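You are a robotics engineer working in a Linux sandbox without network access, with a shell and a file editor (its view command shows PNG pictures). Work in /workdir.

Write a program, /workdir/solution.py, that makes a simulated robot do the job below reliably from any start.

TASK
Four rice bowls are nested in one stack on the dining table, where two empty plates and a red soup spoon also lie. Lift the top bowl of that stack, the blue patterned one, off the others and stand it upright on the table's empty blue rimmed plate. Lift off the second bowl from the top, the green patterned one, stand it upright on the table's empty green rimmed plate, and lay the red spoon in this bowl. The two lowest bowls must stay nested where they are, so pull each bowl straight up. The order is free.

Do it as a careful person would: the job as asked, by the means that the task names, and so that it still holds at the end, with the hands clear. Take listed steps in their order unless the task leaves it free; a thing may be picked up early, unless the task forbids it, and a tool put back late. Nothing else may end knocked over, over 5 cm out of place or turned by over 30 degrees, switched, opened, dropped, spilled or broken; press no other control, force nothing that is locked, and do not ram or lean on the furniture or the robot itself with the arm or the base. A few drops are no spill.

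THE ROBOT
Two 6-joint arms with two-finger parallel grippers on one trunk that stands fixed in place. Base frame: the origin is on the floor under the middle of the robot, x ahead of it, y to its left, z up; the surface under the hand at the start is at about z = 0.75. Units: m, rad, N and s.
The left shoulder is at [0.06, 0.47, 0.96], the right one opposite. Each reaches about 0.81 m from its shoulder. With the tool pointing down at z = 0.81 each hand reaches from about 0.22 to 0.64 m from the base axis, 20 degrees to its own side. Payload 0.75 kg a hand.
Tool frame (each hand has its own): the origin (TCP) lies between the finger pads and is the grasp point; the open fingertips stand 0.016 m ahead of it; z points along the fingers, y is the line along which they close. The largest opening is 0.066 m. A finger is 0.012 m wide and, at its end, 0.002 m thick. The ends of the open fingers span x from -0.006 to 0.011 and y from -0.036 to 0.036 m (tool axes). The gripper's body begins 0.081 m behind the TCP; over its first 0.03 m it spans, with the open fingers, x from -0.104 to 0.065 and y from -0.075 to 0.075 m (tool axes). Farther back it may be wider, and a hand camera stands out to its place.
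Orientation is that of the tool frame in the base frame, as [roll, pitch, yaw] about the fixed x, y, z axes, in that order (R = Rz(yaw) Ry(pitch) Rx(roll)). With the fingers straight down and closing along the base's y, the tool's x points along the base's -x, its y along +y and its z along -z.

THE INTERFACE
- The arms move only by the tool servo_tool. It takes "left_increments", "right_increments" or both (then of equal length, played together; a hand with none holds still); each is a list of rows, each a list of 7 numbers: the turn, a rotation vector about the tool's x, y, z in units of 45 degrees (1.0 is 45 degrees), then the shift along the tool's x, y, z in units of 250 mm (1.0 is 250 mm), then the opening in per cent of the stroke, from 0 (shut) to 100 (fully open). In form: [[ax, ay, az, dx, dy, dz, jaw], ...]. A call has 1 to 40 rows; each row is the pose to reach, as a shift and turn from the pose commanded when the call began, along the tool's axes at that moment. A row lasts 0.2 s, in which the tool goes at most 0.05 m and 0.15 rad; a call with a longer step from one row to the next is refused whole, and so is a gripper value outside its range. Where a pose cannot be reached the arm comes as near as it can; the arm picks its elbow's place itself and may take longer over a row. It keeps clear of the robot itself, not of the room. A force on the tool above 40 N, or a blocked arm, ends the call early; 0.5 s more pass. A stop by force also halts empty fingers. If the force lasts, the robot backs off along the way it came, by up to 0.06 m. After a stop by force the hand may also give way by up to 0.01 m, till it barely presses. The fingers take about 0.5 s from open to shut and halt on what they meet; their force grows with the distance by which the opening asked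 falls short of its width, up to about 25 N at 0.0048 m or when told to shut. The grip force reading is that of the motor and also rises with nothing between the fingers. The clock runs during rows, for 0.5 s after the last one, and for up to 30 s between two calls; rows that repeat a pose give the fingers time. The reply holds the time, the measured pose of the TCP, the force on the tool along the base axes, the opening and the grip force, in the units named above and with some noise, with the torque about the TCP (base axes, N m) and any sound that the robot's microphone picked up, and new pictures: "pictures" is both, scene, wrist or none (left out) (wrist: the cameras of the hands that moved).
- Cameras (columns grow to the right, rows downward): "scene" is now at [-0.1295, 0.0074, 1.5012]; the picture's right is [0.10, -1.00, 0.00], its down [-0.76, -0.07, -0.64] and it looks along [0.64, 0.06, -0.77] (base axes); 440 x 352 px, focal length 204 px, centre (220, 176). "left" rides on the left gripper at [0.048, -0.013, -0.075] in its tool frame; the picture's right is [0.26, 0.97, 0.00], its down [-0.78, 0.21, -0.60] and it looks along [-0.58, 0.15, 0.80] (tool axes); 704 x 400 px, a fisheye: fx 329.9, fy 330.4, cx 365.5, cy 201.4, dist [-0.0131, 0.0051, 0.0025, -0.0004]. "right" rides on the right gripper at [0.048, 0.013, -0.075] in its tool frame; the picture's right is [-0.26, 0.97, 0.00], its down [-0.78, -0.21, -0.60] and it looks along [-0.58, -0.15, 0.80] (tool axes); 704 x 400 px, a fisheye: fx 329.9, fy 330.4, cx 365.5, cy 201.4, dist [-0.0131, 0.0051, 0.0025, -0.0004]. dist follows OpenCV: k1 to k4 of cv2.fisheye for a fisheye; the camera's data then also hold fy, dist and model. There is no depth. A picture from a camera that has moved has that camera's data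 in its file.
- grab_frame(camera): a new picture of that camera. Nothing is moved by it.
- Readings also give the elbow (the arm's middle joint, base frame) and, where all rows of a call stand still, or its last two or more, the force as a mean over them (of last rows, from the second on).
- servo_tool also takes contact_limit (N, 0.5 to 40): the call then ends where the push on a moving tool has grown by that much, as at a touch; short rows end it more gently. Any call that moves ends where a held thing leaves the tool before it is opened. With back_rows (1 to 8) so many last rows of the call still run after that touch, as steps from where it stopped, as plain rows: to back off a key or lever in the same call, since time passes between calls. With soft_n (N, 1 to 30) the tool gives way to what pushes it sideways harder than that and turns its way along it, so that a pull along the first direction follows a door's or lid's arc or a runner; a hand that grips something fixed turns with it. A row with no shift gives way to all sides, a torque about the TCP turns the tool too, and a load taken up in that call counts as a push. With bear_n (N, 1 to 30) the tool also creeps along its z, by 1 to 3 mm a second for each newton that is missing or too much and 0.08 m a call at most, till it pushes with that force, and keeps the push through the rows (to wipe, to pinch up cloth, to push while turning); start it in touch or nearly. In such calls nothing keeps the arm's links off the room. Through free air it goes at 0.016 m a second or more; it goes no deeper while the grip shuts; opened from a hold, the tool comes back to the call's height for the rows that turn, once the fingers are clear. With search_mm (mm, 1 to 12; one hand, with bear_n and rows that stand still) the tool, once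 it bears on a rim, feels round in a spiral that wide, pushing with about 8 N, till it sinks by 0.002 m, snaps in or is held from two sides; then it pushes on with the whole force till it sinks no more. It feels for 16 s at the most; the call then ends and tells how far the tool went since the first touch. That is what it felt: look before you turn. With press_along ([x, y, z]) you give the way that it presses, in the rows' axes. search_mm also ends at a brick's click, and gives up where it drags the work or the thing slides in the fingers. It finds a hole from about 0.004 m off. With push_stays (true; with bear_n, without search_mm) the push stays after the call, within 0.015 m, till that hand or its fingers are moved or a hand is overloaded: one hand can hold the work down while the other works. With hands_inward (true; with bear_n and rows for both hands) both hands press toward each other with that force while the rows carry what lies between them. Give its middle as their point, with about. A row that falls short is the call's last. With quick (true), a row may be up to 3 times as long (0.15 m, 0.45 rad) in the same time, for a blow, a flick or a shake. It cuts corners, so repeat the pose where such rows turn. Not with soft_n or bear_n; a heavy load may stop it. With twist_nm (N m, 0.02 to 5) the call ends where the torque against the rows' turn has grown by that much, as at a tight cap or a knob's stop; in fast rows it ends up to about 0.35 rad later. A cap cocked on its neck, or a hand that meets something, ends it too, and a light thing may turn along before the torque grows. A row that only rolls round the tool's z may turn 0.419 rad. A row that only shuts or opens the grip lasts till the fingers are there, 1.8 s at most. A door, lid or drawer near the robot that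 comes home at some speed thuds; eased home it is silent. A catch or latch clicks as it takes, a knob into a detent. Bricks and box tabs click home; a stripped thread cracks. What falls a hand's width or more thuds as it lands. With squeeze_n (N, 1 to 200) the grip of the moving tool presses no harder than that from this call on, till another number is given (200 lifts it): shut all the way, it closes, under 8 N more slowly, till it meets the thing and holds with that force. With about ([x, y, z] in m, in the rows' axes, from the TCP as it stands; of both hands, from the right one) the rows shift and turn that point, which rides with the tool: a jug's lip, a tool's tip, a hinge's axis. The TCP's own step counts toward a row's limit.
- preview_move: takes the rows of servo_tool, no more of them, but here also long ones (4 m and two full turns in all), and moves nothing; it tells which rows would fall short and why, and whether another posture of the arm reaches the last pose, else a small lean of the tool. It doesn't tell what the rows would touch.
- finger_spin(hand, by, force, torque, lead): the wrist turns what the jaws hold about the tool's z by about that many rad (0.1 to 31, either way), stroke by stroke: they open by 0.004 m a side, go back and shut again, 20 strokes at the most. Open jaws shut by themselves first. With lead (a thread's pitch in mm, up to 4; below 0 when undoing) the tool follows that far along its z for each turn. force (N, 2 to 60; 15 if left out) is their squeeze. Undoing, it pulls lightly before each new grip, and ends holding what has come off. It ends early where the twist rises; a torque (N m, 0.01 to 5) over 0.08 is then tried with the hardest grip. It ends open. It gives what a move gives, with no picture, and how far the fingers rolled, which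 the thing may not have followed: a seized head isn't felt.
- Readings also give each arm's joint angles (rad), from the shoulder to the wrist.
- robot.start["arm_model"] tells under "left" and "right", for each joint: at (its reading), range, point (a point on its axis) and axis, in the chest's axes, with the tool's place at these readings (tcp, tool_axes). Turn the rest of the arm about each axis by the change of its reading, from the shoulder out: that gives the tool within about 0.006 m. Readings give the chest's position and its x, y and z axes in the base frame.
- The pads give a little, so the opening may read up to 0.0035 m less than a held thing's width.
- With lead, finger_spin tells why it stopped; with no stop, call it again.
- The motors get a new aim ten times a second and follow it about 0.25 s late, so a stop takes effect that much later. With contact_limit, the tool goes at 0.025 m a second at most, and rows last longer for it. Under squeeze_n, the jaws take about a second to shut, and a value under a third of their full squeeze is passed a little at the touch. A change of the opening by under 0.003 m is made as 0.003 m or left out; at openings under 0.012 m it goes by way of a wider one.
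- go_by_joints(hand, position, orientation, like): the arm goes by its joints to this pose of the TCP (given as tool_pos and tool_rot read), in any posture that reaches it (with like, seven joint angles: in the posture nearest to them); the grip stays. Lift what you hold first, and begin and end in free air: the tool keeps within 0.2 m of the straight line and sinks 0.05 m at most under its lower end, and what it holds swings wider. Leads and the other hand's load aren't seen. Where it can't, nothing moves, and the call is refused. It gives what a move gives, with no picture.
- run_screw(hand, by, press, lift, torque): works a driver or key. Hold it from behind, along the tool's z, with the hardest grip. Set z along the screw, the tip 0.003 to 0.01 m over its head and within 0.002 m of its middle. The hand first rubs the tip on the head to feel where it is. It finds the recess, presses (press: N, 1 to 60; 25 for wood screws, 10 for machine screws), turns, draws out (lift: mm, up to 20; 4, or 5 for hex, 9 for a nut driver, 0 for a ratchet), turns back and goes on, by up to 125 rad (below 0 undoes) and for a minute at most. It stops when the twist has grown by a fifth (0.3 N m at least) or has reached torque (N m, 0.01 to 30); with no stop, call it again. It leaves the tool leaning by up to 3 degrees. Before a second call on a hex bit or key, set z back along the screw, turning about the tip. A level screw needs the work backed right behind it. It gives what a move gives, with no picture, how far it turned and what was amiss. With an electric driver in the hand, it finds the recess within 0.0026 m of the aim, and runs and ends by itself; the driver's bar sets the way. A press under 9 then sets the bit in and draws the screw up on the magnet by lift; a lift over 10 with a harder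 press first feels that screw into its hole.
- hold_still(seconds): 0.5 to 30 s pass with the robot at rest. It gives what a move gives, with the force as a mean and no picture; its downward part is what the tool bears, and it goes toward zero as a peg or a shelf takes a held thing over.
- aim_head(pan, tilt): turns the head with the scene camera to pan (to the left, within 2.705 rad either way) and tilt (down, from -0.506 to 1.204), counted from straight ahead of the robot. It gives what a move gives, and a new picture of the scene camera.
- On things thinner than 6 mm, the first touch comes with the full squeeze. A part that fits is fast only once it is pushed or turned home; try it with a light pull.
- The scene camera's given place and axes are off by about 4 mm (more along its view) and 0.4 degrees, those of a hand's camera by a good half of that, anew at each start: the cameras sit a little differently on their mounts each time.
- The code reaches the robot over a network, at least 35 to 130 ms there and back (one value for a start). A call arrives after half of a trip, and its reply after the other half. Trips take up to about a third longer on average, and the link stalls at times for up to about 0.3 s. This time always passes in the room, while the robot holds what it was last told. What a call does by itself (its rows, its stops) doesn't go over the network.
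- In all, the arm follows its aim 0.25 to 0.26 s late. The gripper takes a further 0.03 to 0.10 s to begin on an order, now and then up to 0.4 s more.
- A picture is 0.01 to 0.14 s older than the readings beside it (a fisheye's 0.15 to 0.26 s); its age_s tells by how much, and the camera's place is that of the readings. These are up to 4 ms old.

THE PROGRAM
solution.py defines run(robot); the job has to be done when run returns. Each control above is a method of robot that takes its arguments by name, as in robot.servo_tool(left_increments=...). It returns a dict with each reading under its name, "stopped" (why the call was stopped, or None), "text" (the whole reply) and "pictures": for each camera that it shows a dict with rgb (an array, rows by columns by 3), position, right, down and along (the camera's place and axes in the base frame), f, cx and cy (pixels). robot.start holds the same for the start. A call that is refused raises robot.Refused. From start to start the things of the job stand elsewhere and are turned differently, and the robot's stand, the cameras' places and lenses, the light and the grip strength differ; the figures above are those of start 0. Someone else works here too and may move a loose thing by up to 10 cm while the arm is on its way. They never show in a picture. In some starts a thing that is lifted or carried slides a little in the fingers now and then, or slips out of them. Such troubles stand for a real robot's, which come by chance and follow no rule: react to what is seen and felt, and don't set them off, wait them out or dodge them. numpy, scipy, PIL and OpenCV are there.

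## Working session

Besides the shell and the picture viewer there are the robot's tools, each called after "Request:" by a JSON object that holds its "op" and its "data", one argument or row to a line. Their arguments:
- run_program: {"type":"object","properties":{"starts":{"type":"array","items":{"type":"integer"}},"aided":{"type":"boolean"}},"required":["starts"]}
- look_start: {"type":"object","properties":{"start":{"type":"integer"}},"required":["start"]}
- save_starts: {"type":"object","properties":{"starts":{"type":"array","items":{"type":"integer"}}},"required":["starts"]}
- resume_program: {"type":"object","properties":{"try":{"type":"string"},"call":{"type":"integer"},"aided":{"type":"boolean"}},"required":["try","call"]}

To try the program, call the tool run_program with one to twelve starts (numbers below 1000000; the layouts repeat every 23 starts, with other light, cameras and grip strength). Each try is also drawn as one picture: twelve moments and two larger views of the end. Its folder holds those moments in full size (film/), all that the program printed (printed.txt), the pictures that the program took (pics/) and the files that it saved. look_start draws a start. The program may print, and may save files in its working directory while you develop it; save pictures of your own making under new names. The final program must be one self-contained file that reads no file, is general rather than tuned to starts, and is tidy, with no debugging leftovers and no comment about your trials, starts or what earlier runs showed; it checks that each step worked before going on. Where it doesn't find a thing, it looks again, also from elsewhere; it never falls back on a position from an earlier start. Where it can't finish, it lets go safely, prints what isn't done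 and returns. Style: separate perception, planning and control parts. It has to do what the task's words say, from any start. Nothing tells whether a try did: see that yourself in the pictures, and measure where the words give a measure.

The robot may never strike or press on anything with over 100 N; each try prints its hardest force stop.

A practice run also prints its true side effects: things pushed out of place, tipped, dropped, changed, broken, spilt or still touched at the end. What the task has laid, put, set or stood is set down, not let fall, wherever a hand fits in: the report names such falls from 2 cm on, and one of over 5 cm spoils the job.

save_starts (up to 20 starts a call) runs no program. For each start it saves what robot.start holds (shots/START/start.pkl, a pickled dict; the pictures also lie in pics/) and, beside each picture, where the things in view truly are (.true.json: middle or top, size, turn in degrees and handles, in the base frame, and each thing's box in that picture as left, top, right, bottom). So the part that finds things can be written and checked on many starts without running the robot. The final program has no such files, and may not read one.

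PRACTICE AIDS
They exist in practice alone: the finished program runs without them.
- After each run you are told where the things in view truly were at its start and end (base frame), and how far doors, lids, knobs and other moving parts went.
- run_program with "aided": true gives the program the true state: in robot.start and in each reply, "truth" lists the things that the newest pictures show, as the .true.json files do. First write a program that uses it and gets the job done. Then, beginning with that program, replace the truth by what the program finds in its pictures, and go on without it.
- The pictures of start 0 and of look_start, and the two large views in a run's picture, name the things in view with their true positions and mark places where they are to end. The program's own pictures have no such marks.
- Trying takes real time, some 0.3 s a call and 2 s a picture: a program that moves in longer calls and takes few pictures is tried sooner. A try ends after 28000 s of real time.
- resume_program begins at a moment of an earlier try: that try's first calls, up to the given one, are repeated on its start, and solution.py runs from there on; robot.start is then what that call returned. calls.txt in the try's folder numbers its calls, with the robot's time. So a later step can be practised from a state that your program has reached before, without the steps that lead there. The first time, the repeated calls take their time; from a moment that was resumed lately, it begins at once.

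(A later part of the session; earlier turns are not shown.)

```bash
cd /workdir; cat src/p4.py src/p5.py
```

```text
# ======================================================================================
# Perception: the stove
# ======================================================================================

class Stove(Thing):
    """The stove behind the dishes. Its frame lies under the middle of its dark red front, with x into it."""

    HALF_WIDTH, FRONT = 0.165, (0.016, 0.066)  # the front's lower and upper edges
    # Upright boxes, each by two corners and its height: body, controls, pot and can, pot handle.
    BOXES = (((0.0, -0.165), (0.26, 0.165), 0.08), ((-0.021, -0.138), (0.0, -0.05), 0.062),
             ((0.03, -0.165), (0.26, 0.14), 0.18), ((-0.008, 0.005), (0.03, 0.075), 0.18))
    doubt = np.array([0.008, 0.008, 0.0, 0.0, 0.0, 0.02])

    @property
    def top(self):
        return self.pose.p

    @classmethod
    def contour(cls, margin=0.0):
        """A line down one side of the front, along its lower edge and up the other side."""
        side, low, high = cls.HALF_WIDTH + margin, cls.FRONT[0] - 1.5 * margin, cls.FRONT[1]
        corners = [(0.0, side, high), (0.0, side, low), (0.0, -side, low), (0.0, -side, high)]
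        return np.vstack([np.linspace(start, end, count)[1:-1]
                          for start, end, count in zip(corners, corners[1:], (12, 80, 12))])

    def gap(self, points):
        """How far these points stay from the stove."""
        local = self.pose.to_inner(points)
        return min(np.column_stack([low - local[:, :2], local[:, :2] - high, local[:, 2] - height]).max(axis=1).min()
                   for low, high, height in self.BOXES)

    def outline(self, shot, others):
        local = self.contour()
        pixels, free = self.in_view(shot, local, others)
        normals = unit(shot.project(self.pose.to_outer(self.contour(0.001))) - pixels)
        along = unit(np.gradient(pixels, axis=0))
        normals = unit(normals - along * np.sum(normals * along, axis=1, keepdims=True))
        return local[free], pixels[free], normals[free]

    @staticmethod
    def contrast(shot):
        red, green = (shot.rgb[..., i].astype(np.float32) for i in (0, 1))
        return 150 * (red - green) / (red + green + 20)


def find_stove(shot, dishes):
    """The stove as the scene camera shows it, or None."""
    places = table_grid(0.008, 0.1, TABLE_Z).reshape(-1, 1, 3)
    places = places[places[:, 0, 0] > min(dish.top[0] for dish in dishes)]
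    inside, outside = (sample(Stove.contrast(shot), shot.project(places + Stove.contour(margin)))
                       for margin in (-0.01, 0.01))
    stove = Stove(Pose(places[np.argmax(np.sum(inside - outside, axis=1)), 0]))
    seen = Sighting(shot, [stove], lambda _: shot.camera, SCENE_REACHES, screens=dishes)
    note('stove', sup=(seen.support[stove], seen.expected[stove]), p=seen.pose[stove].p)  #D
    return stove.at(seen.pose[stove]) if seen.support[stove] >= max(30, 0.5 * seen.expected[stove]) else None


# ======================================================================================
# Perception: the spoon
# ======================================================================================

class Spoon(Thing):
    """The red spoon. Its frame lies on the table under its middle, with x toward the handle's end."""

    HEAD = np.array([-0.0325, 0.0, 0.011])  # the middle of the head's rim
    HEAD_SIZE = np.array([0.0243, 0.0169, 0.0])
    HANDLE = np.array([[-0.008, 0.0, 0.010], [0.051, 0.0, 0.0246]])
    HANDLE_WIDTH = 0.0126
    GRIP = np.array([0.005, 0.0, 0.012])  # on the handle, a little behind the head
    HOLLOW = -0.011  # from the head's rim to its bottom
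    DIP = 0.38  # the tilt at which the handle just clears a bowl's rim
    doubt = np.array([0.01, 0.01, 0.0, 0.0, 0.0, 0.15])

    def __init__(self, pose, roll=0.0):
        super().__init__(pose)
        self.roll = roll  # about the handle, where it has tipped over between the fingers

    @property
    def top(self):
        return self.pose.to_outer(self.HANDLE[0])

    def parts(self):
        """Corners of the head and of each third of the handle, all of them convex."""
        rim = circle(1.0, 0.0, 12) * self.HEAD_SIZE
        head = self.HEAD + np.vstack([rim, 0.52 * rim + self.HOLLOW * UP])
        section = np.vstack([box_points([0.0], [-self.HANDLE_WIDTH / 2, self.HANDLE_WIDTH / 2], z)
                             for z in (-0.002, 0.001)])
        cuts = np.linspace(*self.HANDLE, 4)
        rolled = Pose().nudged(np.pad(self.roll * unit(cuts[1] - cuts[0]), (3, 0)), about=cuts[0])
        thirds = [np.vstack([start + section, end + section]) for start, end in zip(cuts, cuts[1:])]
        return [rolled.to_outer(part) for part in [head] + thirds]

    @classmethod
    def contour(cls, margin=0.0):
        """A closed line round head and handle, this far outside their edges."""
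        side = (cls.HANDLE_WIDTH / 2 + margin) * np.array([0.0, 1.0, 0.0])
        along = np.linspace(*cls.HANDLE, 26)[1:]
        end = cls.HANDLE[1] + [margin, 0.0, 0.0] + np.outer(np.linspace(-0.6, 0.6, 5), side)
        head = cls.HEAD + circle(1.0, 0.0, 48)[4:-3] * (cls.HEAD_SIZE + [margin, margin, 0.0])
        return np.vstack([head, along - side, end, along[::-1] + side])

    def outline(self, shot, others):
        local = self.contour()
        pixels, free = self.in_view(shot, local, others)
        return local[free], pixels[free], outward_normals(pixels)[free]

    def likeness(self, shot, red, screens):
        """How much redder the picture is just inside the outline than just outside it."""
        inside, outside = self.contour(-0.005), self.contour(0.006)
        pixels, free = self.in_view(shot, np.vstack([inside, outside]), screens)
        return ((sample(red, pixels) - 0.3) * free) @ np.repeat([1, -1], len(inside)) / len(inside)

    @staticmethod
    def contrast(shot):
        return shot.redness


class OverturnedSpoon(Spoon):
    """The spoon lying face down, as it may after a slip."""

    HEAD = np.array([-0.0325, 0.0, 0.005])
    HANDLE = np.array([[-0.008, 0.0, 0.0085], [0.051, 0.0, 0.002]])
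    GRIP = np.array([0.002, 0.0, 0.006])
    HOLLOW = 0.011
    DIP = 0.58


def bright_red(shot):
    """From 0 for wood and china to 1 for bright red; dark red counts for little."""
    red, blue = shot.rgb[..., 0].astype(np.float32), shot.rgb[..., 2]
    hue = np.clip((shot.redness / (red + 20) - 0.12) / 0.25, 0, 1)
    wood = (red - blue > 50) & (hue == 0)
    level = np.median(red[wood]) if wood.any() else 180.0
    return hue * np.clip((red / level - 0.4) / 0.35, 0, 1)


def red_spots(shot, red, count):
    """Places on the table where something red is as large as the spoon's head."""
    cell = 0.003
    grid = table_grid(cell, 0.04, TABLE_Z + Spoon.HEAD[2])
    flat = sample(red, shot.project(grid))
    score = cv2.GaussianBlur(flat, (0, 0), 0.007 / cell) - cv2.GaussianBlur(flat, (0, 0), 0.02 / cell)
    peaks = (score == cv2.dilate(score, np.ones((9, 9)))) & (score > 0.1)
    return grid[peaks][np.argsort(-score[peaks])[:count]]


def find_spoon(shot, camera_at, screens, last=None):
    """The spoon on the table, face up or down, with the sighting that shows it, or None.

    Near the pose where it was last seen, less of it has to be in view than elsewhere.
    """
    red, searches = bright_red(shot), []
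    if last is not None:
        steps = np.linspace(-0.018, 0.018, 7)
        searches.append((35, [last.pose @ Pose([along, across, 0.0]) for along in steps[::2] for across in steps]))
    for spot in red_spots(shot, red, 6):
        turns = [turn(yaw * UP) for yaw in np.arange(0, 2 * np.pi, 0.12)]
        searches.append((60, [Pose(spot - R @ Spoon.HEAD, R) for R in turns]))
    find_spoon.all = []  #D
    for least, poses in searches:
        found = None
        for kind in (Spoon, OverturnedSpoon):
            spoon = max(map(kind, poses), key=lambda spoon: spoon.likeness(shot, red, screens))
            if spoon.likeness(shot, red, screens) > 0.25:
                seen = Sighting(shot, [spoon], camera_at, WIDE_REACHES[1:], screens=screens)
                find_spoon.all.append((kind.__name__[0], seen.support[spoon], seen.expected[spoon]))  #D
                if seen.support[spoon] >= max(least, 0.65 * seen.expected[spoon]):
                    found, least = (spoon.at(seen.pose[spoon]), seen), seen.support[spoon] + 3
        if found:
            return found
    return None


def spoon_in_hand(shot, hand, held, opening):
    """The held spoon anew if the picture shows that it has swung, slid or rolled in the fingers, else None."""
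    weight = np.where(shot.redness > 20, bright_red(shot), -1.0) * (shot.rgb.max(axis=2) > 75)
    weight = cv2.resize(weight, None, fx=0.5, fy=0.5, interpolation=cv2.INTER_AREA)

    def score(spoon):
        covered = np.zeros(weight.shape, np.uint8)
        for part in spoon.parts():
            pixels = shot.project((hand @ spoon.pose).to_outer(part))
            cv2.fillConvexPoly(covered, cv2.convexHull(np.round(pixels / 2).astype(np.int32)), 1)
        return weight[covered > 0].sum()

    def moved(swing, slide, roll):
        along = held.pose.R @ unit(held.HANDLE[1] - held.HANDLE[0])
        pose = held.pose.shifted(slide * along).nudged([0, 0, 0, 0, swing, 0], about=[0.004, 0.0, 0.009])
        return type(held)(pose, roll)

    rolls = (0.0,) if opening > held.HANDLE_WIDTH / 2 else (-np.pi / 2, np.pi / 2)
    options = list(itertools.product(np.arange(-15, 16) * 0.14, np.arange(-6, 7) * 0.005, rolls))
    scores = {option: score(moved(*option)) for option in options}
    slight = [option for option in options if abs(option[0]) < 0.15 and abs(option[1]) < 0.006]
    best, usual = max(options, key=scores.get), max(slight, key=scores.get)
    spoon_in_hand.q = (np.round(best, 3), round(scores[best]), np.round(usual, 3), round(scores[usual]))  #D
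    if scores[best] > max(1.3 * scores[usual], 0.0) + 100:
        return moved(*best)
    return None if held.roll in rolls else moved(*usual)


def red_area_in(shot, bowl):
    """How much red is seen through the bowl's mouth, in square metres of that mouth."""
    cell = 0.002
    offsets = np.mgrid[-0.05:0.05:cell, -0.05:0.05:cell].reshape(2, -1).T
    offsets = offsets[np.linalg.norm(offsets, axis=1) < 0.05]
    pixels = shot.project(bowl.top + np.pad(offsets, ((0, 0), (0, 1))))
    return float(np.sum(sample(bright_red(shot), pixels) > 0.3)) * cell ** 2


# ======================================================================================
# Planning: views
# ======================================================================================

TRAVEL_Z = 0.95
EASY_REACH = 0.555  # from shoulder to wrist; a straighter arm reads its friction as a large force


def park_pose(arm):
    return Pose([0.30, 0.35 * arm.sign, 1.03], np.diag([-1.0, 1.0, -1.0]))


def toward_shoulder(arm, point):
    return heading(bearing(arm.kinematics.shoulder - point))


def overreach(arm, hand):
    """By how much this pose stretches the arm beyond its easy reach."""
    return max(np.linalg.norm(hand.to_outer(arm.kinematics.wrist) - arm.kinematics.shoulder) - EASY_REACH, 0.0)


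def eased(arm, hand):
    """A pose in free air, drawn toward the shoulder where it would stretch the arm far."""
    return hand.shifted(max(overreach(arm, hand) - 0.018, 0.0) * toward_shoulder(arm, hand.p))


def viewing_pose(arm, point, pitch, distance, rise):
    """A pose short of this point whose camera faces it from the side of the arm's shoulder."""
    outward = toward_shoulder(arm, point)
    z = -np.cos(pitch) * UP - np.sin(pitch) * outward
    x = np.cos(pitch) * outward - np.sin(pitch) * UP
    return Pose(point + distance * outward + rise * UP, np.column_stack([x, np.cross(z, x), z]))


def top_view(arm, dish):
    return viewing_pose(arm, dish.top, 0.0, 0.03, 0.0)


def slanting_view(arm, dish):
    """The pose from which a bowl's far rim stands out against the table, not against its plate."""
    return viewing_pose(arm, dish.top, 0.0, 0.08, 0.0)


def side_view(arm, stack):
    """The pose from which the camera sees the bands under the stack's rims."""
    return viewing_pose(arm, stack.top, 0.38, 0.10, -0.03)


def survey_views(arm, place):
    """Poses that look down on this place from three sides, leaning as far as the reach demands."""
    point = np.array([place[0], place[1], TABLE_Z + 0.05])
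    lean = np.append(np.zeros(3), np.cross(UP, toward_shoulder(arm, point)))
    for swing in (-0.75, 0.0, 0.75):
        upright = viewing_pose(arm, point, 0.0, 0.08, 0.18).nudged([0, 0, 0, 0, 0, swing], about=point)
        views = (upright.nudged(angle * lean, about=point) for angle in np.arange(0.0, 0.7, 0.05))
        view = next((view for view in views if not overreach(arm, view) and arm.reaches(view)), None)
        if view is not None:
            yield view.shifted(max(TRAVEL_Z - view.p[2], 0.0) * UP)


# ======================================================================================
# Planning: room for the hand
# ======================================================================================

# The underside of the hand in the tool frame: the rail, the two brackets and the fingers' roots.
HAND_BODY = np.vstack([box_points((-0.022, 0.022), np.linspace(-0.075, 0.075, 7), -0.081),
                       box_points((0.04, 0.065), (-0.025, 0.0, 0.025), -0.068),
                       box_points((-0.06, -0.08, -0.104), (-0.035, 0.0, 0.035), -0.1),
                       box_points((-0.02, 0.02), (-0.045, 0.045), -0.05)])


def hand_points(opening):
    """The underside of the hand, and the outer faces of the fingers at this opening."""
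    rows = ((0.0, 0.009, 0.002, FINGER_TIP), (-0.008, 0.013, 0.0095, -0.002), (-0.016, 0.016, 0.017, -0.02),
            (-0.018, 0.018, 0.023, -0.035))
    fingers = [box_points((back, front), (-opening / 2 - thick, opening / 2 + thick), z)
               for back, front, thick, z in rows]
    return np.vstack([HAND_BODY, *fingers])


def clearance(points, things):
    """How far these points stay from the dishes and the stove."""
    return min((thing.gap(points) for thing in things), default=np.inf)


def backed_off(hand, distance):
    return hand.shifted(-distance * hand.R[:, 2])


def cheapest(options, feasible):
    return next((option for option in sorted(options, key=lambda option: option[0]) if feasible(option)), None)


# ======================================================================================
# Planning: bowls
# ======================================================================================

PINCH_BEARING = np.radians(112.5)  # each hand pinches on its own side, a little toward the robot
PINCH_LEAN = 0.29  # the fingers lie along the bowl's sloping wall
PINCH_DEPTH = 0.006  # of the fingertips under the rim; the next rim is BOWL_PITCH under it
PINCH_RADIUS = 0.0532
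RIM_OPENING = 0.034
LOOSE_DEPTH = 0.015  # a fallen bowl's place is less sure, and it has no other rim close under its own
LOOSE_OPENING = 0.046


def rim_pinch(bowl, side, sign, depth):
    """The pose that pinches the top bowl's wall at this bearing, with the tool's y outward or inward."""
    axis = bowl.pose.R[:, 2]
    outward = bowl.pose.R @ heading(side)
    z = -np.cos(PINCH_LEAN) * axis - np.sin(PINCH_LEAN) * outward
    y = (np.cos(PINCH_LEAN) * outward - np.sin(PINCH_LEAN) * axis) * sign
    rim = bowl.top + PINCH_RADIUS * outward
    return Pose(rim + (depth - FINGER_TIP) * z, np.column_stack([np.cross(y, z), y, z]))


def loose_pinches(arm, bowl, obstacles):
    """Clear pinches on a fallen bowl, each with a cost and the bowl's pose in the hand.

    High on the rim is best. Fingers that lean a little off the wall turn the bowl into line.
    """
    usual = rim_pinch(bowl, PINCH_BEARING * arm.sign, arm.sign, LOOSE_DEPTH)
    points = hand_points(LOOSE_OPENING)
    for side, sign, off in itertools.product(np.arange(32) * np.pi / 16, (1, -1), (0.0, 0.17, 0.34)):
        aligned = rim_pinch(bowl, side, sign, LOOSE_DEPTH)
        hand = aligned @ Pose(R=turn([off * sign, 0.0, 0.0]))
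        stretch, body = overreach(arm, backed_off(hand, 0.06)), hand.to_outer(points)
        clear = clearance(body, obstacles) > 0.003 and body[:, 2].min() > TABLE_Z + 0.03
        if clear and stretch < 0.03 and abs(hand.R[2, 0]) < 0.3:
            unusual = np.linalg.norm(usual.twist_to(hand)[3:])
            cost = 0.2 * unusual ** 2 + 8 * off ** 2 + 40 * stretch - 150 * hand.p[2]
            yield cost, hand, aligned.inverse() @ bowl.pose


def righting(hand, held, yaw):
    """The hand's way that lifts the held bowl clear and turns it upright about its middle."""
    bowl = hand.shifted(0.035 * UP) @ held
    twist, middle = bowl.twist_to(Pose(bowl.p, turn(yaw * UP))), bowl.to_outer(BOWL_HEIGHT / 2 * UP)
    return [bowl.nudged(part * twist, about=middle) @ held.inverse() for part in np.linspace(0, 1, 7)]


def plan_loose_pinch(arm, bowl, obstacles):
    """The best pinch on a fallen bowl, the bowl's pose in the hand and the way to right it, or None."""
    for _, hand, held in sorted(loose_pinches(arm, bowl, obstacles), key=lambda option: option[0])[:24]:
        way_in = [backed_off(hand, 0.07), hand]
        for yaw in sorted(np.arange(-7, 8) * 0.4, key=abs) if all(map(arm.reaches, way_in)) else []:
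            way = righting(hand, held, yaw)
            if (max(overreach(arm, pose) for pose in way) < 0.03 and overreach(arm, way[-1]) < 0.01
                    and arm.reaches(way[-1]) and arm.trace(way_in + way) is not None):
                return hand, held, way
    return None


def seat_on(dish):
    """Where the foot of a bowl rests on this plate or in this bowl."""
    rise = len(dish.rims) * BOWL_PITCH if dish.body else PLATE_FLOOR
    return dish.pose.p + rise * UP


def setting_pose(held, base, upright):
    """The hand's pose with the held bowl on the base; a deep pinch stays clear of the rim under it."""
    depth = BOWL_HEIGHT - held.to_inner([0.0, 0.0, FINGER_TIP])[2]
    short = 1.5 * max(depth - 0.008, 0.0) if base.body else 0.0
    return Pose(seat_on(base) + short * UP, upright) @ held.inverse()


def low_path(start, end, dishes):
    """Poses of a bowl from over start to over end, as low as the dishes on the way allow.

    It goes higher over bowls, whose rims would catch its foot if it has sagged in the fingers.
    """
    def floor(dish, point):
        beside = max(level_distance(point, dish.top) - dish.radius - 0.035, 0.0)
        return dish.top[2] + (0.008 if dish.body else 0.0) - beside

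    twist, path = start.twist_to(end), []
    count = int(max(np.linalg.norm(twist[:2]), np.linalg.norm(twist[3:]) / 3.5) / 0.02) + 2
    for part in np.linspace(0, 1, count):
        pose = start.nudged(part * twist)
        pose.p[2] = max(TABLE_Z + PLATE_HEIGHT, *(floor(dish, pose.p) for dish in dishes)) + 0.016
        path.append(pose)
    return path


def plan_carrying(arm, base, dishes):
    """The held bowl's turn over the base, as near its present one as may be, and the hand's way there."""
    held = arm.load.pose
    start = arm.pose @ held

    def option(yaw):
        end = Pose(seat_on(base), turn((bearing(start.R[:, 0]) + yaw) * UP))
        way = [pose @ held.inverse() for pose in low_path(start, end, dishes)]
        return yaw ** 2 + 50 * max(overreach(arm, way[-1]) - 0.02, 0.0), end.R, way

    best = cheapest(map(option, np.arange(-8, 9) * 0.3),
                    lambda option: arm.reaches(option[2][-1]) and arm.trace(option[2]) is not None)
    return best and best[1:]


# ======================================================================================
# Planning: the spoon
# ======================================================================================

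SPOON_OPENING = 0.032
SPOON_SLANT = 0.3  # jaws that close along a steeper line roll the flat handle over


def spoon_grasps(arm, spoon, dishes, stoves):
    """Clear poses of the hand on the spoon's handle, each with a cost and the spoon in the hand.

    A hand that closes a little askew turns the spoon into line.
    """
    grip = spoon.pose.to_outer(spoon.GRIP)
    outward = bearing(toward_shoulder(arm, grip))
    way_in = np.vstack([hand_points(SPOON_OPENING) - back * UP for back in (0.0, 0.015, 0.03, 0.05, 0.08, 0.11)])
    for lean, swing, askew, flip in itertools.product(np.arange(0.1, 1.15, 0.1), np.arange(-4, 5) * 0.25,
                                                      (-0.5, -0.25, 0.0, 0.25, 0.5), (1, -1)):
        along = heading(bearing(spoon.pose.R[:, 0]) + askew)
        z = -np.cos(lean) * UP - np.sin(lean) * heading(outward + swing)
        y = flip * unit(np.cross(z, along))
        x = np.cross(y, z)
        if abs(y[2]) > SPOON_SLANT:
            continue
        depth = (max(spoon.GRIP[2] - 0.002, 0.007) - 0.009 * abs(y[2]) - 0.004 * abs(x[2])) / np.cos(lean)
        hand = Pose(grip + (depth - FINGER_TIP) * z - 0.004 * x, np.column_stack([x, y, z]))
        gaps = np.array([clearance(hand.to_outer(way_in), things) for things in (dishes, stoves)])
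        if gaps.min() > -0.003:  # the shapes of hand, dishes and stove are all a little generous
            facing = np.arccos(np.clip(unit(x * [1, 1, 0]) @ heading(outward), -1, 1))
            cost = (lean ** 2 + 8 * y[2] ** 2 + 2 * askew ** 2 + 0.1 * facing ** 2
                    + np.sum((np.maximum(0.016 - gaps, 0.0) / 0.012) ** 2) + 400 * overreach(arm, hand) ** 2)
            aligned = turn(askew * UP) @ spoon.pose.R
            yield cost, hand, spoon.at(hand.inverse() @ Pose(grip - aligned @ spoon.GRIP, aligned))


def spoon_layings(arm, start, held, bowl, obstacles):
    """Clear poses that hold the spoon just over its rest in the bowl, with their costs.

    The handle is kept away from the part of the rim by which the bowl is still to be lifted.
    """
    for yaw, flatter in itertools.product(np.arange(0, 2 * np.pi, np.pi / 12), (0.0, 0.18)):
        if bowl.handled_at is not None and np.cos(yaw - bowl.handled_at) > np.cos(1.1):
            continue
        R = turn(yaw * UP) @ turn([0.0, flatter - held.DIP, 0.0])
        heel = bowl.top - 0.014 * heading(yaw) + (0.084 * flatter - 0.042) * UP
        hand = Pose(heel - R @ held.HEEL, R) @ held.pose.inverse()
        if clearance(hand.to_outer(HAND_BODY), obstacles) > 0.01:
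            swing = np.linalg.norm(start.twist_to(hand)[3:])
            away = max(hand.R[:, 2] @ toward_shoulder(arm, bowl.top), 0.0)
            yield 0.15 * swing ** 2 + 3 * flatter + 2 * away, hand


def plan_laying(arm, start, held, bowl, obstacles):
    """The best pose that lays the held spoon in the bowl, or None."""
    best = cheapest(spoon_layings(arm, start, held, bowl, obstacles), lambda option: arm.reaches(option[1]))


def plan_spoon_grasp(arm, spoon, bowl, dishes, stoves, barred):
    """The best grasp, unlike the barred ones, from which this arm can lay the spoon in the bowl, or None."""
    def feasible(option):
        _, hand, held = option
        return (all(np.linalg.norm(hand.twist_to(other) * [10, 10, 10, 1, 1, 1]) > 0.35 for other in barred)
                and arm.reaches(hand) and arm.reaches(backed_off(hand, 0.1))
                and plan_laying(arm, hand, held, bowl, dishes + stoves) is not None)

    return cheapest(spoon_grasps(arm, spoon, dishes, stoves), feasible)
```

```bash
cd /workdir; cat src/p6.py src/p7.py
```

```text
# ======================================================================================
# Control: one arm
# ======================================================================================

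class Failure(Exception):
    """A step cannot be done."""


class Slip(Failure):
    """The held thing has left the fingers."""


class Blocked(Failure):
    """The hand has met something on its way."""


class Arm:
    """An arm that is commanded in true poses, making up for its friction and its reading errors."""

    PLAY = np.array([2.0, 18.0, 9.0, 3.0, 5.0, 3.0]) * 1e-3  # how far each joint trails its aim
    EMPTY = 0.001  # shut jaws that are no wider than this hold nothing

    def __init__(self, robot, side):
        self.robot, self.side = robot, side
        self.sign = 1 if side == "left" else -1
        self.kinematics = Kinematics(robot.start, side)
        self.offset = np.zeros(6)  # true joint angles less the read ones
        self.doubt = np.diag(np.radians([1.0, 1.0, 1.2, 2.0, 2.0, 2.5]) ** 2)
        self.lead = np.zeros(6)
        self.jaw = MAX_OPENING
        self.load = None  # the held thing, with its pose in the tool frame
        self.taken_at = None  # the tool's pose when it took that thing
        self.oriented = False
        self._read(robot.start)
        self.aim = self.joints
        self.told_seat = self.reading.inverse() @ told_camera(robot.start["pictures"][side])
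        self.seat = self.told_seat  # the camera's pose in the tool frame

    @property
    def pose(self):
        return self.kinematics.forward(self.joints + self.offset)

    def _read(self, reply):
        self.joints = np.array(reply[self.side + "_joint angles"])[self.kinematics.moving]
        self.opening = reply[self.side + "_opening"]
        self.support = reply[self.side + "_wrist_force"][2]  # the upward force on the tool, friction included
        rotation = Rotation.from_euler("xyz", reply[self.side + "_tool_rot"]).as_matrix()
        self._read_tool(Pose(reply[self.side + "_tool_pos"], rotation))

    def _read_tool(self, tool):
        self.reading = tool
        joints = self.kinematics.inverse(tool, self.joints)
        self.joints = self.joints if joints is None else joints

    # ---- camera ----

    def _picture(self):
        """A new picture; its camera's told place is also the newest reading of the arm."""
        picture = self.robot.grab_frame(camera=self.side)["pictures"][self.side]
        self._read_tool(told_camera(picture) @ self.told_seat.inverse())
        return picture

    def calibrate_camera(self, picture=None):
        """Finds the camera's seat from the open fingers; tells how well their outline fitted."""
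        picture = picture or self._picture()
        self.seat, quality = locate_hand_camera(picture, self.told_seat, self.opening)
        return quality

    def shot(self):
        picture = self._picture()
        return Shot(picture, self.pose @ self.seat).hide_robot()

    def camera_at(self, error):
        offset = self.offset + np.linalg.cholesky(self.doubt) @ error
        return self.kinematics.forward(self.joints + offset) @ self.seat

    def learn(self, sighting):
        root = np.linalg.cholesky(self.doubt)
        self.offset = self.offset + root @ sighting.camera_error
        self.doubt = root @ sighting.camera_doubt @ root.T
        self.oriented = True

    def _forget(self, degrees):
        """The reading errors change with posture and load."""
        self.doubt = self.doubt + np.eye(6) * np.radians(degrees) ** 2

    # ---- motion ----

    def reaches(self, goal):
        """Whether the pose is well within reach, in the posture that the arm works in."""
        goal = goal.shifted(-0.008 * toward_shoulder(self, goal.p))
        base = -bearing(goal.p - self.kinematics.shoulder)
        roll = base + bearing(-goal.R[:, 0])
        joints = self.kinematics.inverse(goal, [self.sign * base, 0.5, 1.6, 0.0, 1.0, self.sign * roll])
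        return joints is not None and joints[4] > 0.25 and abs(joints[5]) < 2.8

    def _line(self, joints, pose, twist, step, roll=0.0):
        """Joint angles along this twist from the pose, with a further roll of the tool, or None."""
        angle = np.linalg.norm(twist[3:] + roll * pose.R[:, 2])
        line = []
        for part in np.linspace(0, 1, int(max(np.linalg.norm(twist[:3]), angle / 3.5) / step) + 2)[1:]:
            joints = self.kinematics.inverse(pose.nudged(part * twist) @ Pose(R=turn(part * roll * UP)), joints)
            if joints is None:
                return None
            line.append(joints)
        return line

    def trace(self, goals, step=0.024):
        """True joint angles along straight lines through the goals, or None if they are out of reach.

        A wide turn that would run into the wrist's stop is made the other way round.
        """
        path, pose = [self.joints + self.offset], self.pose
        for goal in goals:
            twist = pose.twist_to(goal)
            line = self._line(path[-1], pose, twist, step)
            if line is None and np.linalg.norm(twist[3:]) > 0.6:
                line = self._line(path[-1], pose, twist, step, 2 * np.pi * self.sign * np.sign(path[-1][5]))
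            if line is None:
                return None
            path, pose = path + line, goal

    def move(self, *goals, step=0.024, jaw=None, steady=False):
        """Goes along straight lines through the goals, by this step in each row.

        A joint that turns back is led by its play. With steady, the leads stay as they are, which
        is more exact for going on in the same direction.
        """
        path = self.trace(goals, step)
        if path is None:
            raise Failure(f"the {self.side} arm cannot reach {np.round(goals[-1].p, 2)}")
        sag = self.aim - self.joints - self.lead
        lead, aims = self.lead, [self.aim]
        for joints, change in zip(path[1:], np.diff(path, axis=0)):
            if not steady:
                lead = np.clip(lead + 10 * change, -self.PLAY, self.PLAY)
            aim = joints - self.offset + sag + lead
            aims += list(np.linspace(aims[-1], aim, self._rows_between(aims[-1], aim) + 1)[1:])
        self.jaw = self.jaw if jaw is None else jaw
        before = self.joints
        stopped = self._play(aims[1:] + aims[-1:])
        self._forget(0.1 + 0.6 * np.abs(self.joints - before).max())
        sliding = ((self.joints - before) * np.sign(lead) > 0.002) & (np.abs(lead) >= self.PLAY)
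        remaining = np.clip(self.aim - sag - self.joints, -self.PLAY, self.PLAY)
        self.lead = remaining if stopped else np.where(sliding, lead, remaining)
        self._check(stopped)

    def _rows_between(self, aim, following):
        twist = self.kinematics.forward(aim).twist_to(self.kinematics.forward(following))
        return int(max(np.linalg.norm(twist[:3]) / 0.04, np.linalg.norm(twist[3:]) / 0.12)) + 1

    def _play(self, aims):
        """Sends the aims as rows; returns why they were cut short, if they were."""
        for first in range(0, len(aims), 40):
            origin, rows = self.kinematics.forward(self.aim).inverse(), []
            for aim in aims[first:first + 40]:
                change = origin @ self.kinematics.forward(aim)
                row = [*rotvec_of(change.R) / (np.pi / 4), *change.p / 0.25, 100 * self.jaw / MAX_OPENING]
                rows.append([float(value) for value in row])
            try:
                reply = self.robot.servo_tool(**{self.side + "_increments": rows})
            except self.robot.Refused as refusal:
                raise Failure(f"the {self.side} arm refused a move: {refusal}") from refusal
            self._read(reply)
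            self.aim = self.joints if reply["stopped"] else aim
            if reply["stopped"]:
                return reply["stopped"]
        return None

    def _check(self, stopped):
        if self.load is not None and self.opening < self.EMPTY:
            self.load = None
            raise Slip(f"the {self.side} hand lost its hold")
        if stopped:
            raise Blocked(f"the {self.side} arm was stopped: {stopped}")

    def settle(self, goal, step, tolerance):
        """Goes on to the goal in the same direction, and again while it stays short of it."""
        for _ in range(3):
            self.move(goal, step=step, steady=True)
            if (goal.p - self.pose.p) @ goal.R[:, 2] < tolerance:
                return

    def lower(self, goal):
        """Goes down to the goal in stages, and no farther once something bears the hand."""
        for height in (0.018, 0.008, -0.001):
            self.move(goal.shifted(height * UP), step=0.005, steady=True)
            if self.pose.p[2] > goal.p[2] + height + 0.005 and self.support > 10.0:
                return

    def rise(self, z, step=0.024):
        """Up to this height, or as far toward it as the arm reaches."""
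        for height in np.arange(z - self.pose.p[2], 0.003, -0.01):
            goal = eased(self, self.pose.shifted(height * UP))
            if self.trace([goal], step) is not None:
                return self.move(goal, step=step)

    def set_jaw(self, opening):
        self.jaw = opening
        self._check(self._play([self.aim] * 3))

    def take(self, load):
        self.load, self.taken_at = load, self.pose
        self._forget(0.4)

    def release(self, opening):
        self.load = None
        self.set_jaw(opening)
        self._forget(0.4)


# ======================================================================================
# Control: looking, taking and setting down
# ======================================================================================

ONE_WALL = 0.0045  # jaws that stay wider than this may hold two bowls' walls


class Workplace:
    """The robot at the table: what it knows of the things, and the skills that handle them."""

    def __init__(self, robot):
        self.robot = robot
        self.left, self.right = Arm(robot, "left"), Arm(robot, "right")
        self.dishes, self.stoves, self.spoon = [], [], None

    def other(self, arm):
        return self.left if arm is self.right else self.right

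    # ---- looking ----

    def prepare(self):
        """Takes both hands out of the head's view and calibrates their cameras."""
        for arm in (self.left, self.right):
            quality = arm.calibrate_camera(self.robot.start["pictures"][arm.side])
            self.park(arm)
            if quality < 0.75:
                arm.calibrate_camera()

    def park(self, arm):
        if level_distance(arm.pose.p, park_pose(arm).p) > 0.03:
            arm.rise(TRAVEL_Z)
            arm.move(park_pose(arm))

    def scene_shots(self):
        """Pictures from the head, each with another aim."""
        for pan, tilt in ((0.0, 0.9), (0.25, 1.05), (-0.25, 0.8)):
            yield Shot(self.robot.aim_head(pan=pan, tilt=tilt)["pictures"]["scene"]).hide_robot()

    def look(self, arm):
        """Corrects the arm's errors and the dishes' places by a new picture of the hand's camera."""
        shot, screens = arm.shot(), []
        if isinstance(arm.load, Dish):
            screens.append(arm.load.at(arm.pose @ arm.load.pose))
        elif isinstance(arm.load, Spoon):
            shot.hide(shot.redness > 20)
        reaches = NEAR_REACHES if arm.oriented else WIDE_REACHES
        seen = follow_dishes(shot, self.dishes, arm.camera_at, reaches, screens)
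        before = arm.pose  #D
        if any(map(seen.shows, self.dishes)):
            arm.learn(seen)
            shot.camera = arm.pose @ arm.seat
        note('look', arm.side, d=before.twist_to(arm.pose), sup=[(seen.support[d], seen.expected[d]) for d in self.dishes], pos=[d.top for d in self.dishes], offset=arm.offset, doubt=arm.doubt, ok=True, shot=(shot.camera.p, shot.camera.R), hand=(arm.pose.p, arm.pose.R), dishes=[(d.pose.p, d.pose.R, d.rims) for d in self.dishes + screens])  #D
        return shot, seen

    def look_for(self, arm, dish, may_hide=False):
        """A new picture if it shows the dish, or, with may_hide, could not have shown it."""
        shot, seen = self.look(arm)
        return shot if seen.vouches(dish) or (may_hide and seen.allows(dish)) else None

    def look_for_spoon(self, arm):
        """Tells whether a new picture shows the spoon on the table, and notes where it lies."""
        shot, _ = self.look(arm)
        screens = [dish for dish in self.dishes if dish.body]
        found = find_spoon(shot, arm.camera_at, screens, self.spoon)
        before = arm.pose  #D
        if found:
            self.spoon, seen = found
            arm.learn(seen)
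        note('spoon', q=find_spoon.all, kind=type(self.spoon).__name__[0] if found else None, p=self.spoon.pose.p if found else 0, yaw=round(np.degrees(bearing(self.spoon.pose.R[:, 0]))) if found else 0, err=arm.pose.p - before.p)  #D
        return found is not None

    def search(self, arm, dish):
        """Looks for a dish that is not where it was: from higher up, then from the head."""
        note('search')  #D
        arm.rise(TRAVEL_Z + 0.03)
        if self.look_for(arm, dish):
            return
        for shot in self.scene_shots():
            if follow_dishes(shot, self.dishes, lambda _: shot.camera, SCENE_REACHES).vouches(dish):
                return
            self.park(arm)
        raise Failure("a dish is no longer to be seen")

    def approach(self, arm, dish, goal, heights, jaw=None, may_hide=False):
        """Comes down over goal(), which follows the dish, and looks from each of these heights.

        Begins anew from the top wherever the dish turns out to be elsewhere. Returns the last picture.
        """
        def waypoint(stage):
            pose = goal().shifted(heights[stage] * UP)
            return pose if stage else eased(arm, pose)

        self.park(self.other(arm))
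        for _ in range(5):
            for stage in range(len(heights)):
                arm.move(waypoint(stage), step=0.012 if stage else 0.024, jaw=jaw)
                shot = self.look_for(arm, dish, may_hide or stage > 0)
                if not shot:
                    self.search(arm, dish)
                    break
                if level_distance(arm.pose.p, waypoint(stage).p) > (0.01 if stage else 0.03):
                    arm.rise(waypoint(0).p[2])
                    break
            else:
                return shot
        raise Failure("the hand does not get over the dish")

    def let_go(self, arm):
        """Frees the hand; what it still holds goes back to the place where it was taken."""
        if arm.load is not None:
            arm.rise(TRAVEL_Z - 0.03)
            arm.move(eased(arm, arm.taken_at.shifted((TRAVEL_Z - 0.03 - arm.taken_at.p[2]) * UP)))
            arm.move(arm.taken_at, step=0.006)
        if arm.jaw < RIM_OPENING:
            arm.release(RIM_OPENING)
        arm.rise(min(arm.pose.p[2] + 0.06, TRAVEL_Z), step=0.012)

    def withdraw(self):
        """Takes both hands away, empty, as far as that can be done."""
        for arm, step in itertools.product((self.left, self.right), (self.let_go, self.park)):
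            try:
                step(arm)
            except Failure as failure:
                print(f"While withdrawing: {failure}.")

    # ---- bowls ----

    def pinch_rim(self, arm, stack):
        """Shuts the fingers on the wall of the top bowl, and of that one alone."""
        def goal():
            return rim_pinch(stack, side, arm.sign, depth)

        side, depth = PINCH_BEARING * arm.sign, PINCH_DEPTH
        for attempt in range(7):
            self.approach(arm, stack, goal, (0.09, 0.04, 0.016), jaw=RIM_OPENING)
            arm.move(goal().shifted(0.004 * UP), step=0.004, steady=True)
            if not self.look_for(arm, stack):
                continue
            for _ in range(3):  # the joints stick and then slide on, so each step is aimed short
                arm.move(goal().shifted(0.3 * (arm.pose.p[2] - goal().p[2]) * UP), step=0.002, steady=True)
                error = arm.pose.p - goal().p
                if error[2] < 0.0015:
                    break
            note('pinch', err=error)  #D
            if -0.0025 < error[2] < 0.002 and np.linalg.norm(error[:2]) < 0.004:
                arm.set_jaw(0.012)
                arm.set_jaw(0.0)
                note('shut', err=arm.pose.p - goal().p, opening=arm.opening)  #D
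                if arm.EMPTY < arm.opening < ONE_WALL:
                    return
                depth += 0.001 if arm.opening < arm.EMPTY else -0.0007
                side += 0.3 * arm.sign * (attempt % 2)
                arm.set_jaw(RIM_OPENING)
            arm.rise(arm.pose.p[2] + 0.03, step=0.012)
        raise Failure("the fingers do not get hold of one bowl's rim")

    def drop_top(self, stack):
        """Strikes the top bowl of this stack from what is known."""
        stack.recount(-1)
        if not stack.rims:
            self.dishes.remove(stack)

    def lift_bowl(self, arm, stack):
        """Takes the top bowl and begins to pull it straight up."""
        self.pinch_rim(arm, stack)
        pose = stack.pose @ Pose((len(stack.rims) - 1) * BOWL_PITCH * UP)
        arm.take(Dish.bowls((0, 0)).at(arm.pose.inverse() @ pose))
        self.drop_top(stack)
        arm.move(arm.pose.shifted(0.02 * UP), step=0.004)

    def set_bowl(self, arm, base):
        """Carries the held bowl low to this plate or bowl and lets go there; returns the bowls it tops."""
        def goal():
            return setting_pose(arm.load.pose, base, upright)

        for _ in range(5):
            plan = plan_carrying(arm, base, self.dishes)
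            if plan is None:
                raise Failure("the hand does not reach the bowl's place")
            upright, way = plan
            note('carry', yaw=round(np.degrees(bearing(upright[:, 0]))))  #D
            arm.move(way[0], *way)
            if not self.look_for(arm, base, may_hide=True):
                self.search(arm, base)
            elif level_distance(arm.pose.p, goal().p) < 0.015:
                break
        else:
            raise Failure("the bowl does not get over its place")
        arm.move(goal().shifted(0.012 * UP), step=0.012)
        arm.move(goal().shifted(-0.001 * UP), step=0.003, steady=True)
        note('set', err=arm.pose.p - goal().p)  #D
        arm.shot()  #D
        arm.release(0.012)
        arm.set_jaw(RIM_OPENING)
        arm.rise(arm.pose.p[2] + 0.05, step=0.012)
        if base.body:
            base.recount(+1)
            return base
        bowls = Dish.bowls(base.pose.p, 1, seat_on(base)[2])
        bowls.under = base
        self.dishes.append(bowls)
        return bowls

    def rests_on(self, arm, bowls, base):
        """Whether the top one of these bowls is seen upright in the middle of the base."""
        self.park(self.other(arm))
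        arm.rise(bowls.top[2] + 0.06)
        for height in (0.09, 0.07, 0.12):
            arm.move(eased(arm, slanting_view(arm, bowls).shifted(height * UP)), jaw=MAX_OPENING)
            seen = self.look(arm)[1]
            note('rests', sup=(seen.support[bowls], seen.expected[bowls]), err=bowls.top - base.top)  #D
            if seen.shows(bowls):
                return level_distance(bowls.top, base.top) < 0.018
        return False

    def move_bowl(self, arm, stack, base):
        """Moves the stack's top bowl onto the base, also if it slips; returns the bowls that it tops."""
        for attempt in range(7):
            try:
                if attempt == 0:
                    self.lift_bowl(arm, stack)
                else:
                    self.retrieve_bowl(arm, stack.pose.p, base.pose.p)
                bowls = self.set_bowl(arm, base)
            except Slip as slip:
                print(f"Trouble: {slip}; the bowl is looked for and taken again.")
                continue
            if self.rests_on(arm, bowls, base):
                return bowls
            self.drop_top(bowls)
        raise Failure("the bowl does not get onto its place")

    # ---- a bowl that has fallen ----

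    def look_at_plates(self, arm, *strays):
        """Corrects the arm by the plates and these stray bowls; a stray one may hide the other bowls."""
        shot = arm.shot()
        things = [dish for dish in self.dishes if not dish.body] + list(strays)
        seen = Sighting(shot, things, arm.camera_at, NEAR_REACHES,
                        screens=[dish for dish in self.dishes if dish.body])
        before = arm.pose  #D
        if any(map(seen.shows, things)):
            arm.learn(seen)
            shot.camera = arm.pose @ arm.seat
        for bowl in filter(seen.shows, strays):
            bowl.pose = seen.pose[bowl]
        note('survey', arm.side, d=before.twist_to(arm.pose), sup=[(seen.support[d], seen.expected[d]) for d in things], shot=(shot.camera.p, shot.camera.R))  #D
        return shot

    def survey(self, last, near):
        """Pictures of this place from several sides, by both hands; this one looks last."""
        shots = []
        for arm in (last, self.other(last)):
            arm.set_jaw(RIM_OPENING)
        for arm in (self.other(last), last):
            self.park(self.other(arm))
            for view in survey_views(arm, near):
                arm.rise(TRAVEL_Z)
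                arm.move(view, jaw=MAX_OPENING)
                shots.append(self.look_at_plates(arm))
        return shots

    def retrieve_bowl(self, arm, start, end):
        """Finds the bowl that was lost between these places and takes it, however it lies.

        If only the other hand reaches its wall, that hand first nests it in the nearest bowls.
        """
        helper = self.other(arm)
        for part in (0.5, 1.0, 0.0, 0.6):
            place = start + part * (end - start)
            bowl = find_fallen_bowl(self.survey(arm, place), place, self.dishes)
            if bowl is None:
                continue
            stack = nested_in(bowl, self.dishes)
            note('fallen', p=bowl.top, tilt=round(np.degrees(bowl.tilt)), nested=stack is not None)  #D
            if stack is not None:
                stack.recount(+1)
            elif self.lift_loose_bowl(arm, bowl):
                return
            elif bowl.tilt > 0.2 and self.lift_loose_bowl(helper, bowl):
                stacks = [dish for dish in self.dishes if dish.body]
                stack = self.set_bowl(helper, min(stacks, key=lambda dish: level_distance(dish.top, helper.pose.p)))
            if stack is not None:
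                self.lift_bowl(arm, stack)
                return
        raise Failure("the bowl that slipped is not found or not got hold of")

    def lift_loose_bowl(self, arm, bowl):
        """Takes a bowl that lies anyhow and turns it upright in the air; False if it is out of reach."""
        plan = plan_loose_pinch(arm, bowl, self.dishes + self.stoves)
        if plan is None:
            return False
        hand, held, way = plan
        grasp = bowl.pose.inverse() @ hand
        self.park(self.other(arm))
        for distance, step in ((0.07, 0.024), (0.035, 0.012)):
            arm.move(backed_off(hand, distance), step=step, jaw=LOOSE_OPENING)
            self.look_at_plates(arm, bowl)
            hand = bowl.pose @ grasp
        arm.settle(hand, 0.006, 0.003)
        for opening in (0.03, 0.012, 0.0):
            arm.set_jaw(opening)
        note('loose shut', arm=arm.side, err=hand.to_inner(arm.pose.p), opening=arm.opening, off=round(np.degrees(np.linalg.norm(rotvec_of((grasp @ held).R)))))  #D
        if not arm.EMPTY < arm.opening < 2 * ONE_WALL:
            arm.set_jaw(LOOSE_OPENING)
            arm.move(backed_off(hand, 0.06), step=0.012)
            raise Slip("the fingers missed the bowl's wall")
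        arm.take(bowl.at(held.shifted(-hand.to_inner(arm.pose.p) * [1.0, 0.0, 1.0])))
        arm.move(arm.pose.shifted(0.015 * UP), step=0.004)
        arm.move(*way, step=0.018)
        return True

    # ---- the spoon ----

    def search_spoon(self, first):
        """Looks for the spoon from where this hand is, and then from over each dish with either hand."""
        if self.look_for_spoon(first):
            return
        for arm, dish in itertools.product((first, self.other(first)), self.dishes):
            goal = top_view(arm, dish).shifted((TRAVEL_Z - dish.top[2]) * UP)
            if dish.under is None and arm.reaches(goal):
                self.park(self.other(arm))
                arm.rise(TRAVEL_Z - 0.04)
                arm.move(goal, jaw=MAX_OPENING)
                if self.look_for_spoon(arm):
                    return
        raise Failure("the red spoon is not to be seen")

    def take_spoon(self, arm, hand, held):
        """Takes the spoon by this planned grasp; tells whether it was still there and is held."""
        grasp = self.spoon.pose.inverse() @ hand
        self.park(self.other(arm))
        arm.rise(TRAVEL_Z - 0.04)
        for distance, step, slack, jaw in ((0.14, 0.024, 0.022, 0.05), (0.07, 0.014, 0.014, 0.04),
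                                           (0.03, 0.01, 0.01, SPOON_OPENING)):
            before = self.spoon.pose
            arm.move(backed_off(before @ grasp, distance), step=step, jaw=jaw)
            found = self.look_for_spoon(arm)
            change = before.twist_to(self.spoon.pose)
            if not found or np.linalg.norm(change[:3]) > slack or abs(change[5]) > 0.2:
                arm.move(backed_off(arm.pose, 0.14 - distance))
                return False
        hand = self.spoon.pose @ grasp
        arm.move(backed_off(hand, 0.012), step=0.005, steady=True)
        arm.settle(hand, 0.004, 0.003)
        note('spoon at', err=hand.to_inner(arm.pose.p))  #D
        arm.set_jaw(0.02)
        arm.set_jaw(0.0)
        note('spoon shut', err=hand.to_inner(arm.pose.p), opening=arm.opening)  #D
        if arm.opening > arm.EMPTY:
            arm.take(held)
        else:
            arm.set_jaw(SPOON_OPENING)
        arm.move(backed_off(arm.pose, 0.03), step=0.008)
        arm.move(backed_off(hand, 0.1))
        return arm.load is not None

    def lay_spoon(self, arm, bowl):
        """Brings the held spoon head down into the bowl and lets go of it just over its rest."""
        hand = plan_laying(arm, arm.pose, arm.load, bowl, self.dishes + self.stoves)
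        if hand is None:
            raise Failure("the spoon cannot be brought to the bowl")
        offset = hand.p - bowl.top
        arm.rise(hand.p[2] + 0.075)
        self.approach(arm, bowl, lambda: Pose(bowl.top + offset, hand.R), (0.08, 0.04), may_hide=True)
        arm.lower(Pose(bowl.top + offset, hand.R))
        note('lay', err=arm.pose.p - bowl.top - offset)  #D
        arm.shot()  #D
        arm.release(0.024)
        arm.move(backed_off(arm.pose, 0.03), step=0.01)
        arm.rise(bowl.top[2] + 0.08)

    def holds_spoon(self, arm, bowl):
        shot = self.approach(arm, bowl, lambda: slanting_view(arm, bowl), (0.12,), jaw=MAX_OPENING)
        note('red area', area=round(red_area_in(shot, bowl) * 1e6))  #D
        return red_area_in(shot, bowl) > 0.0003
```

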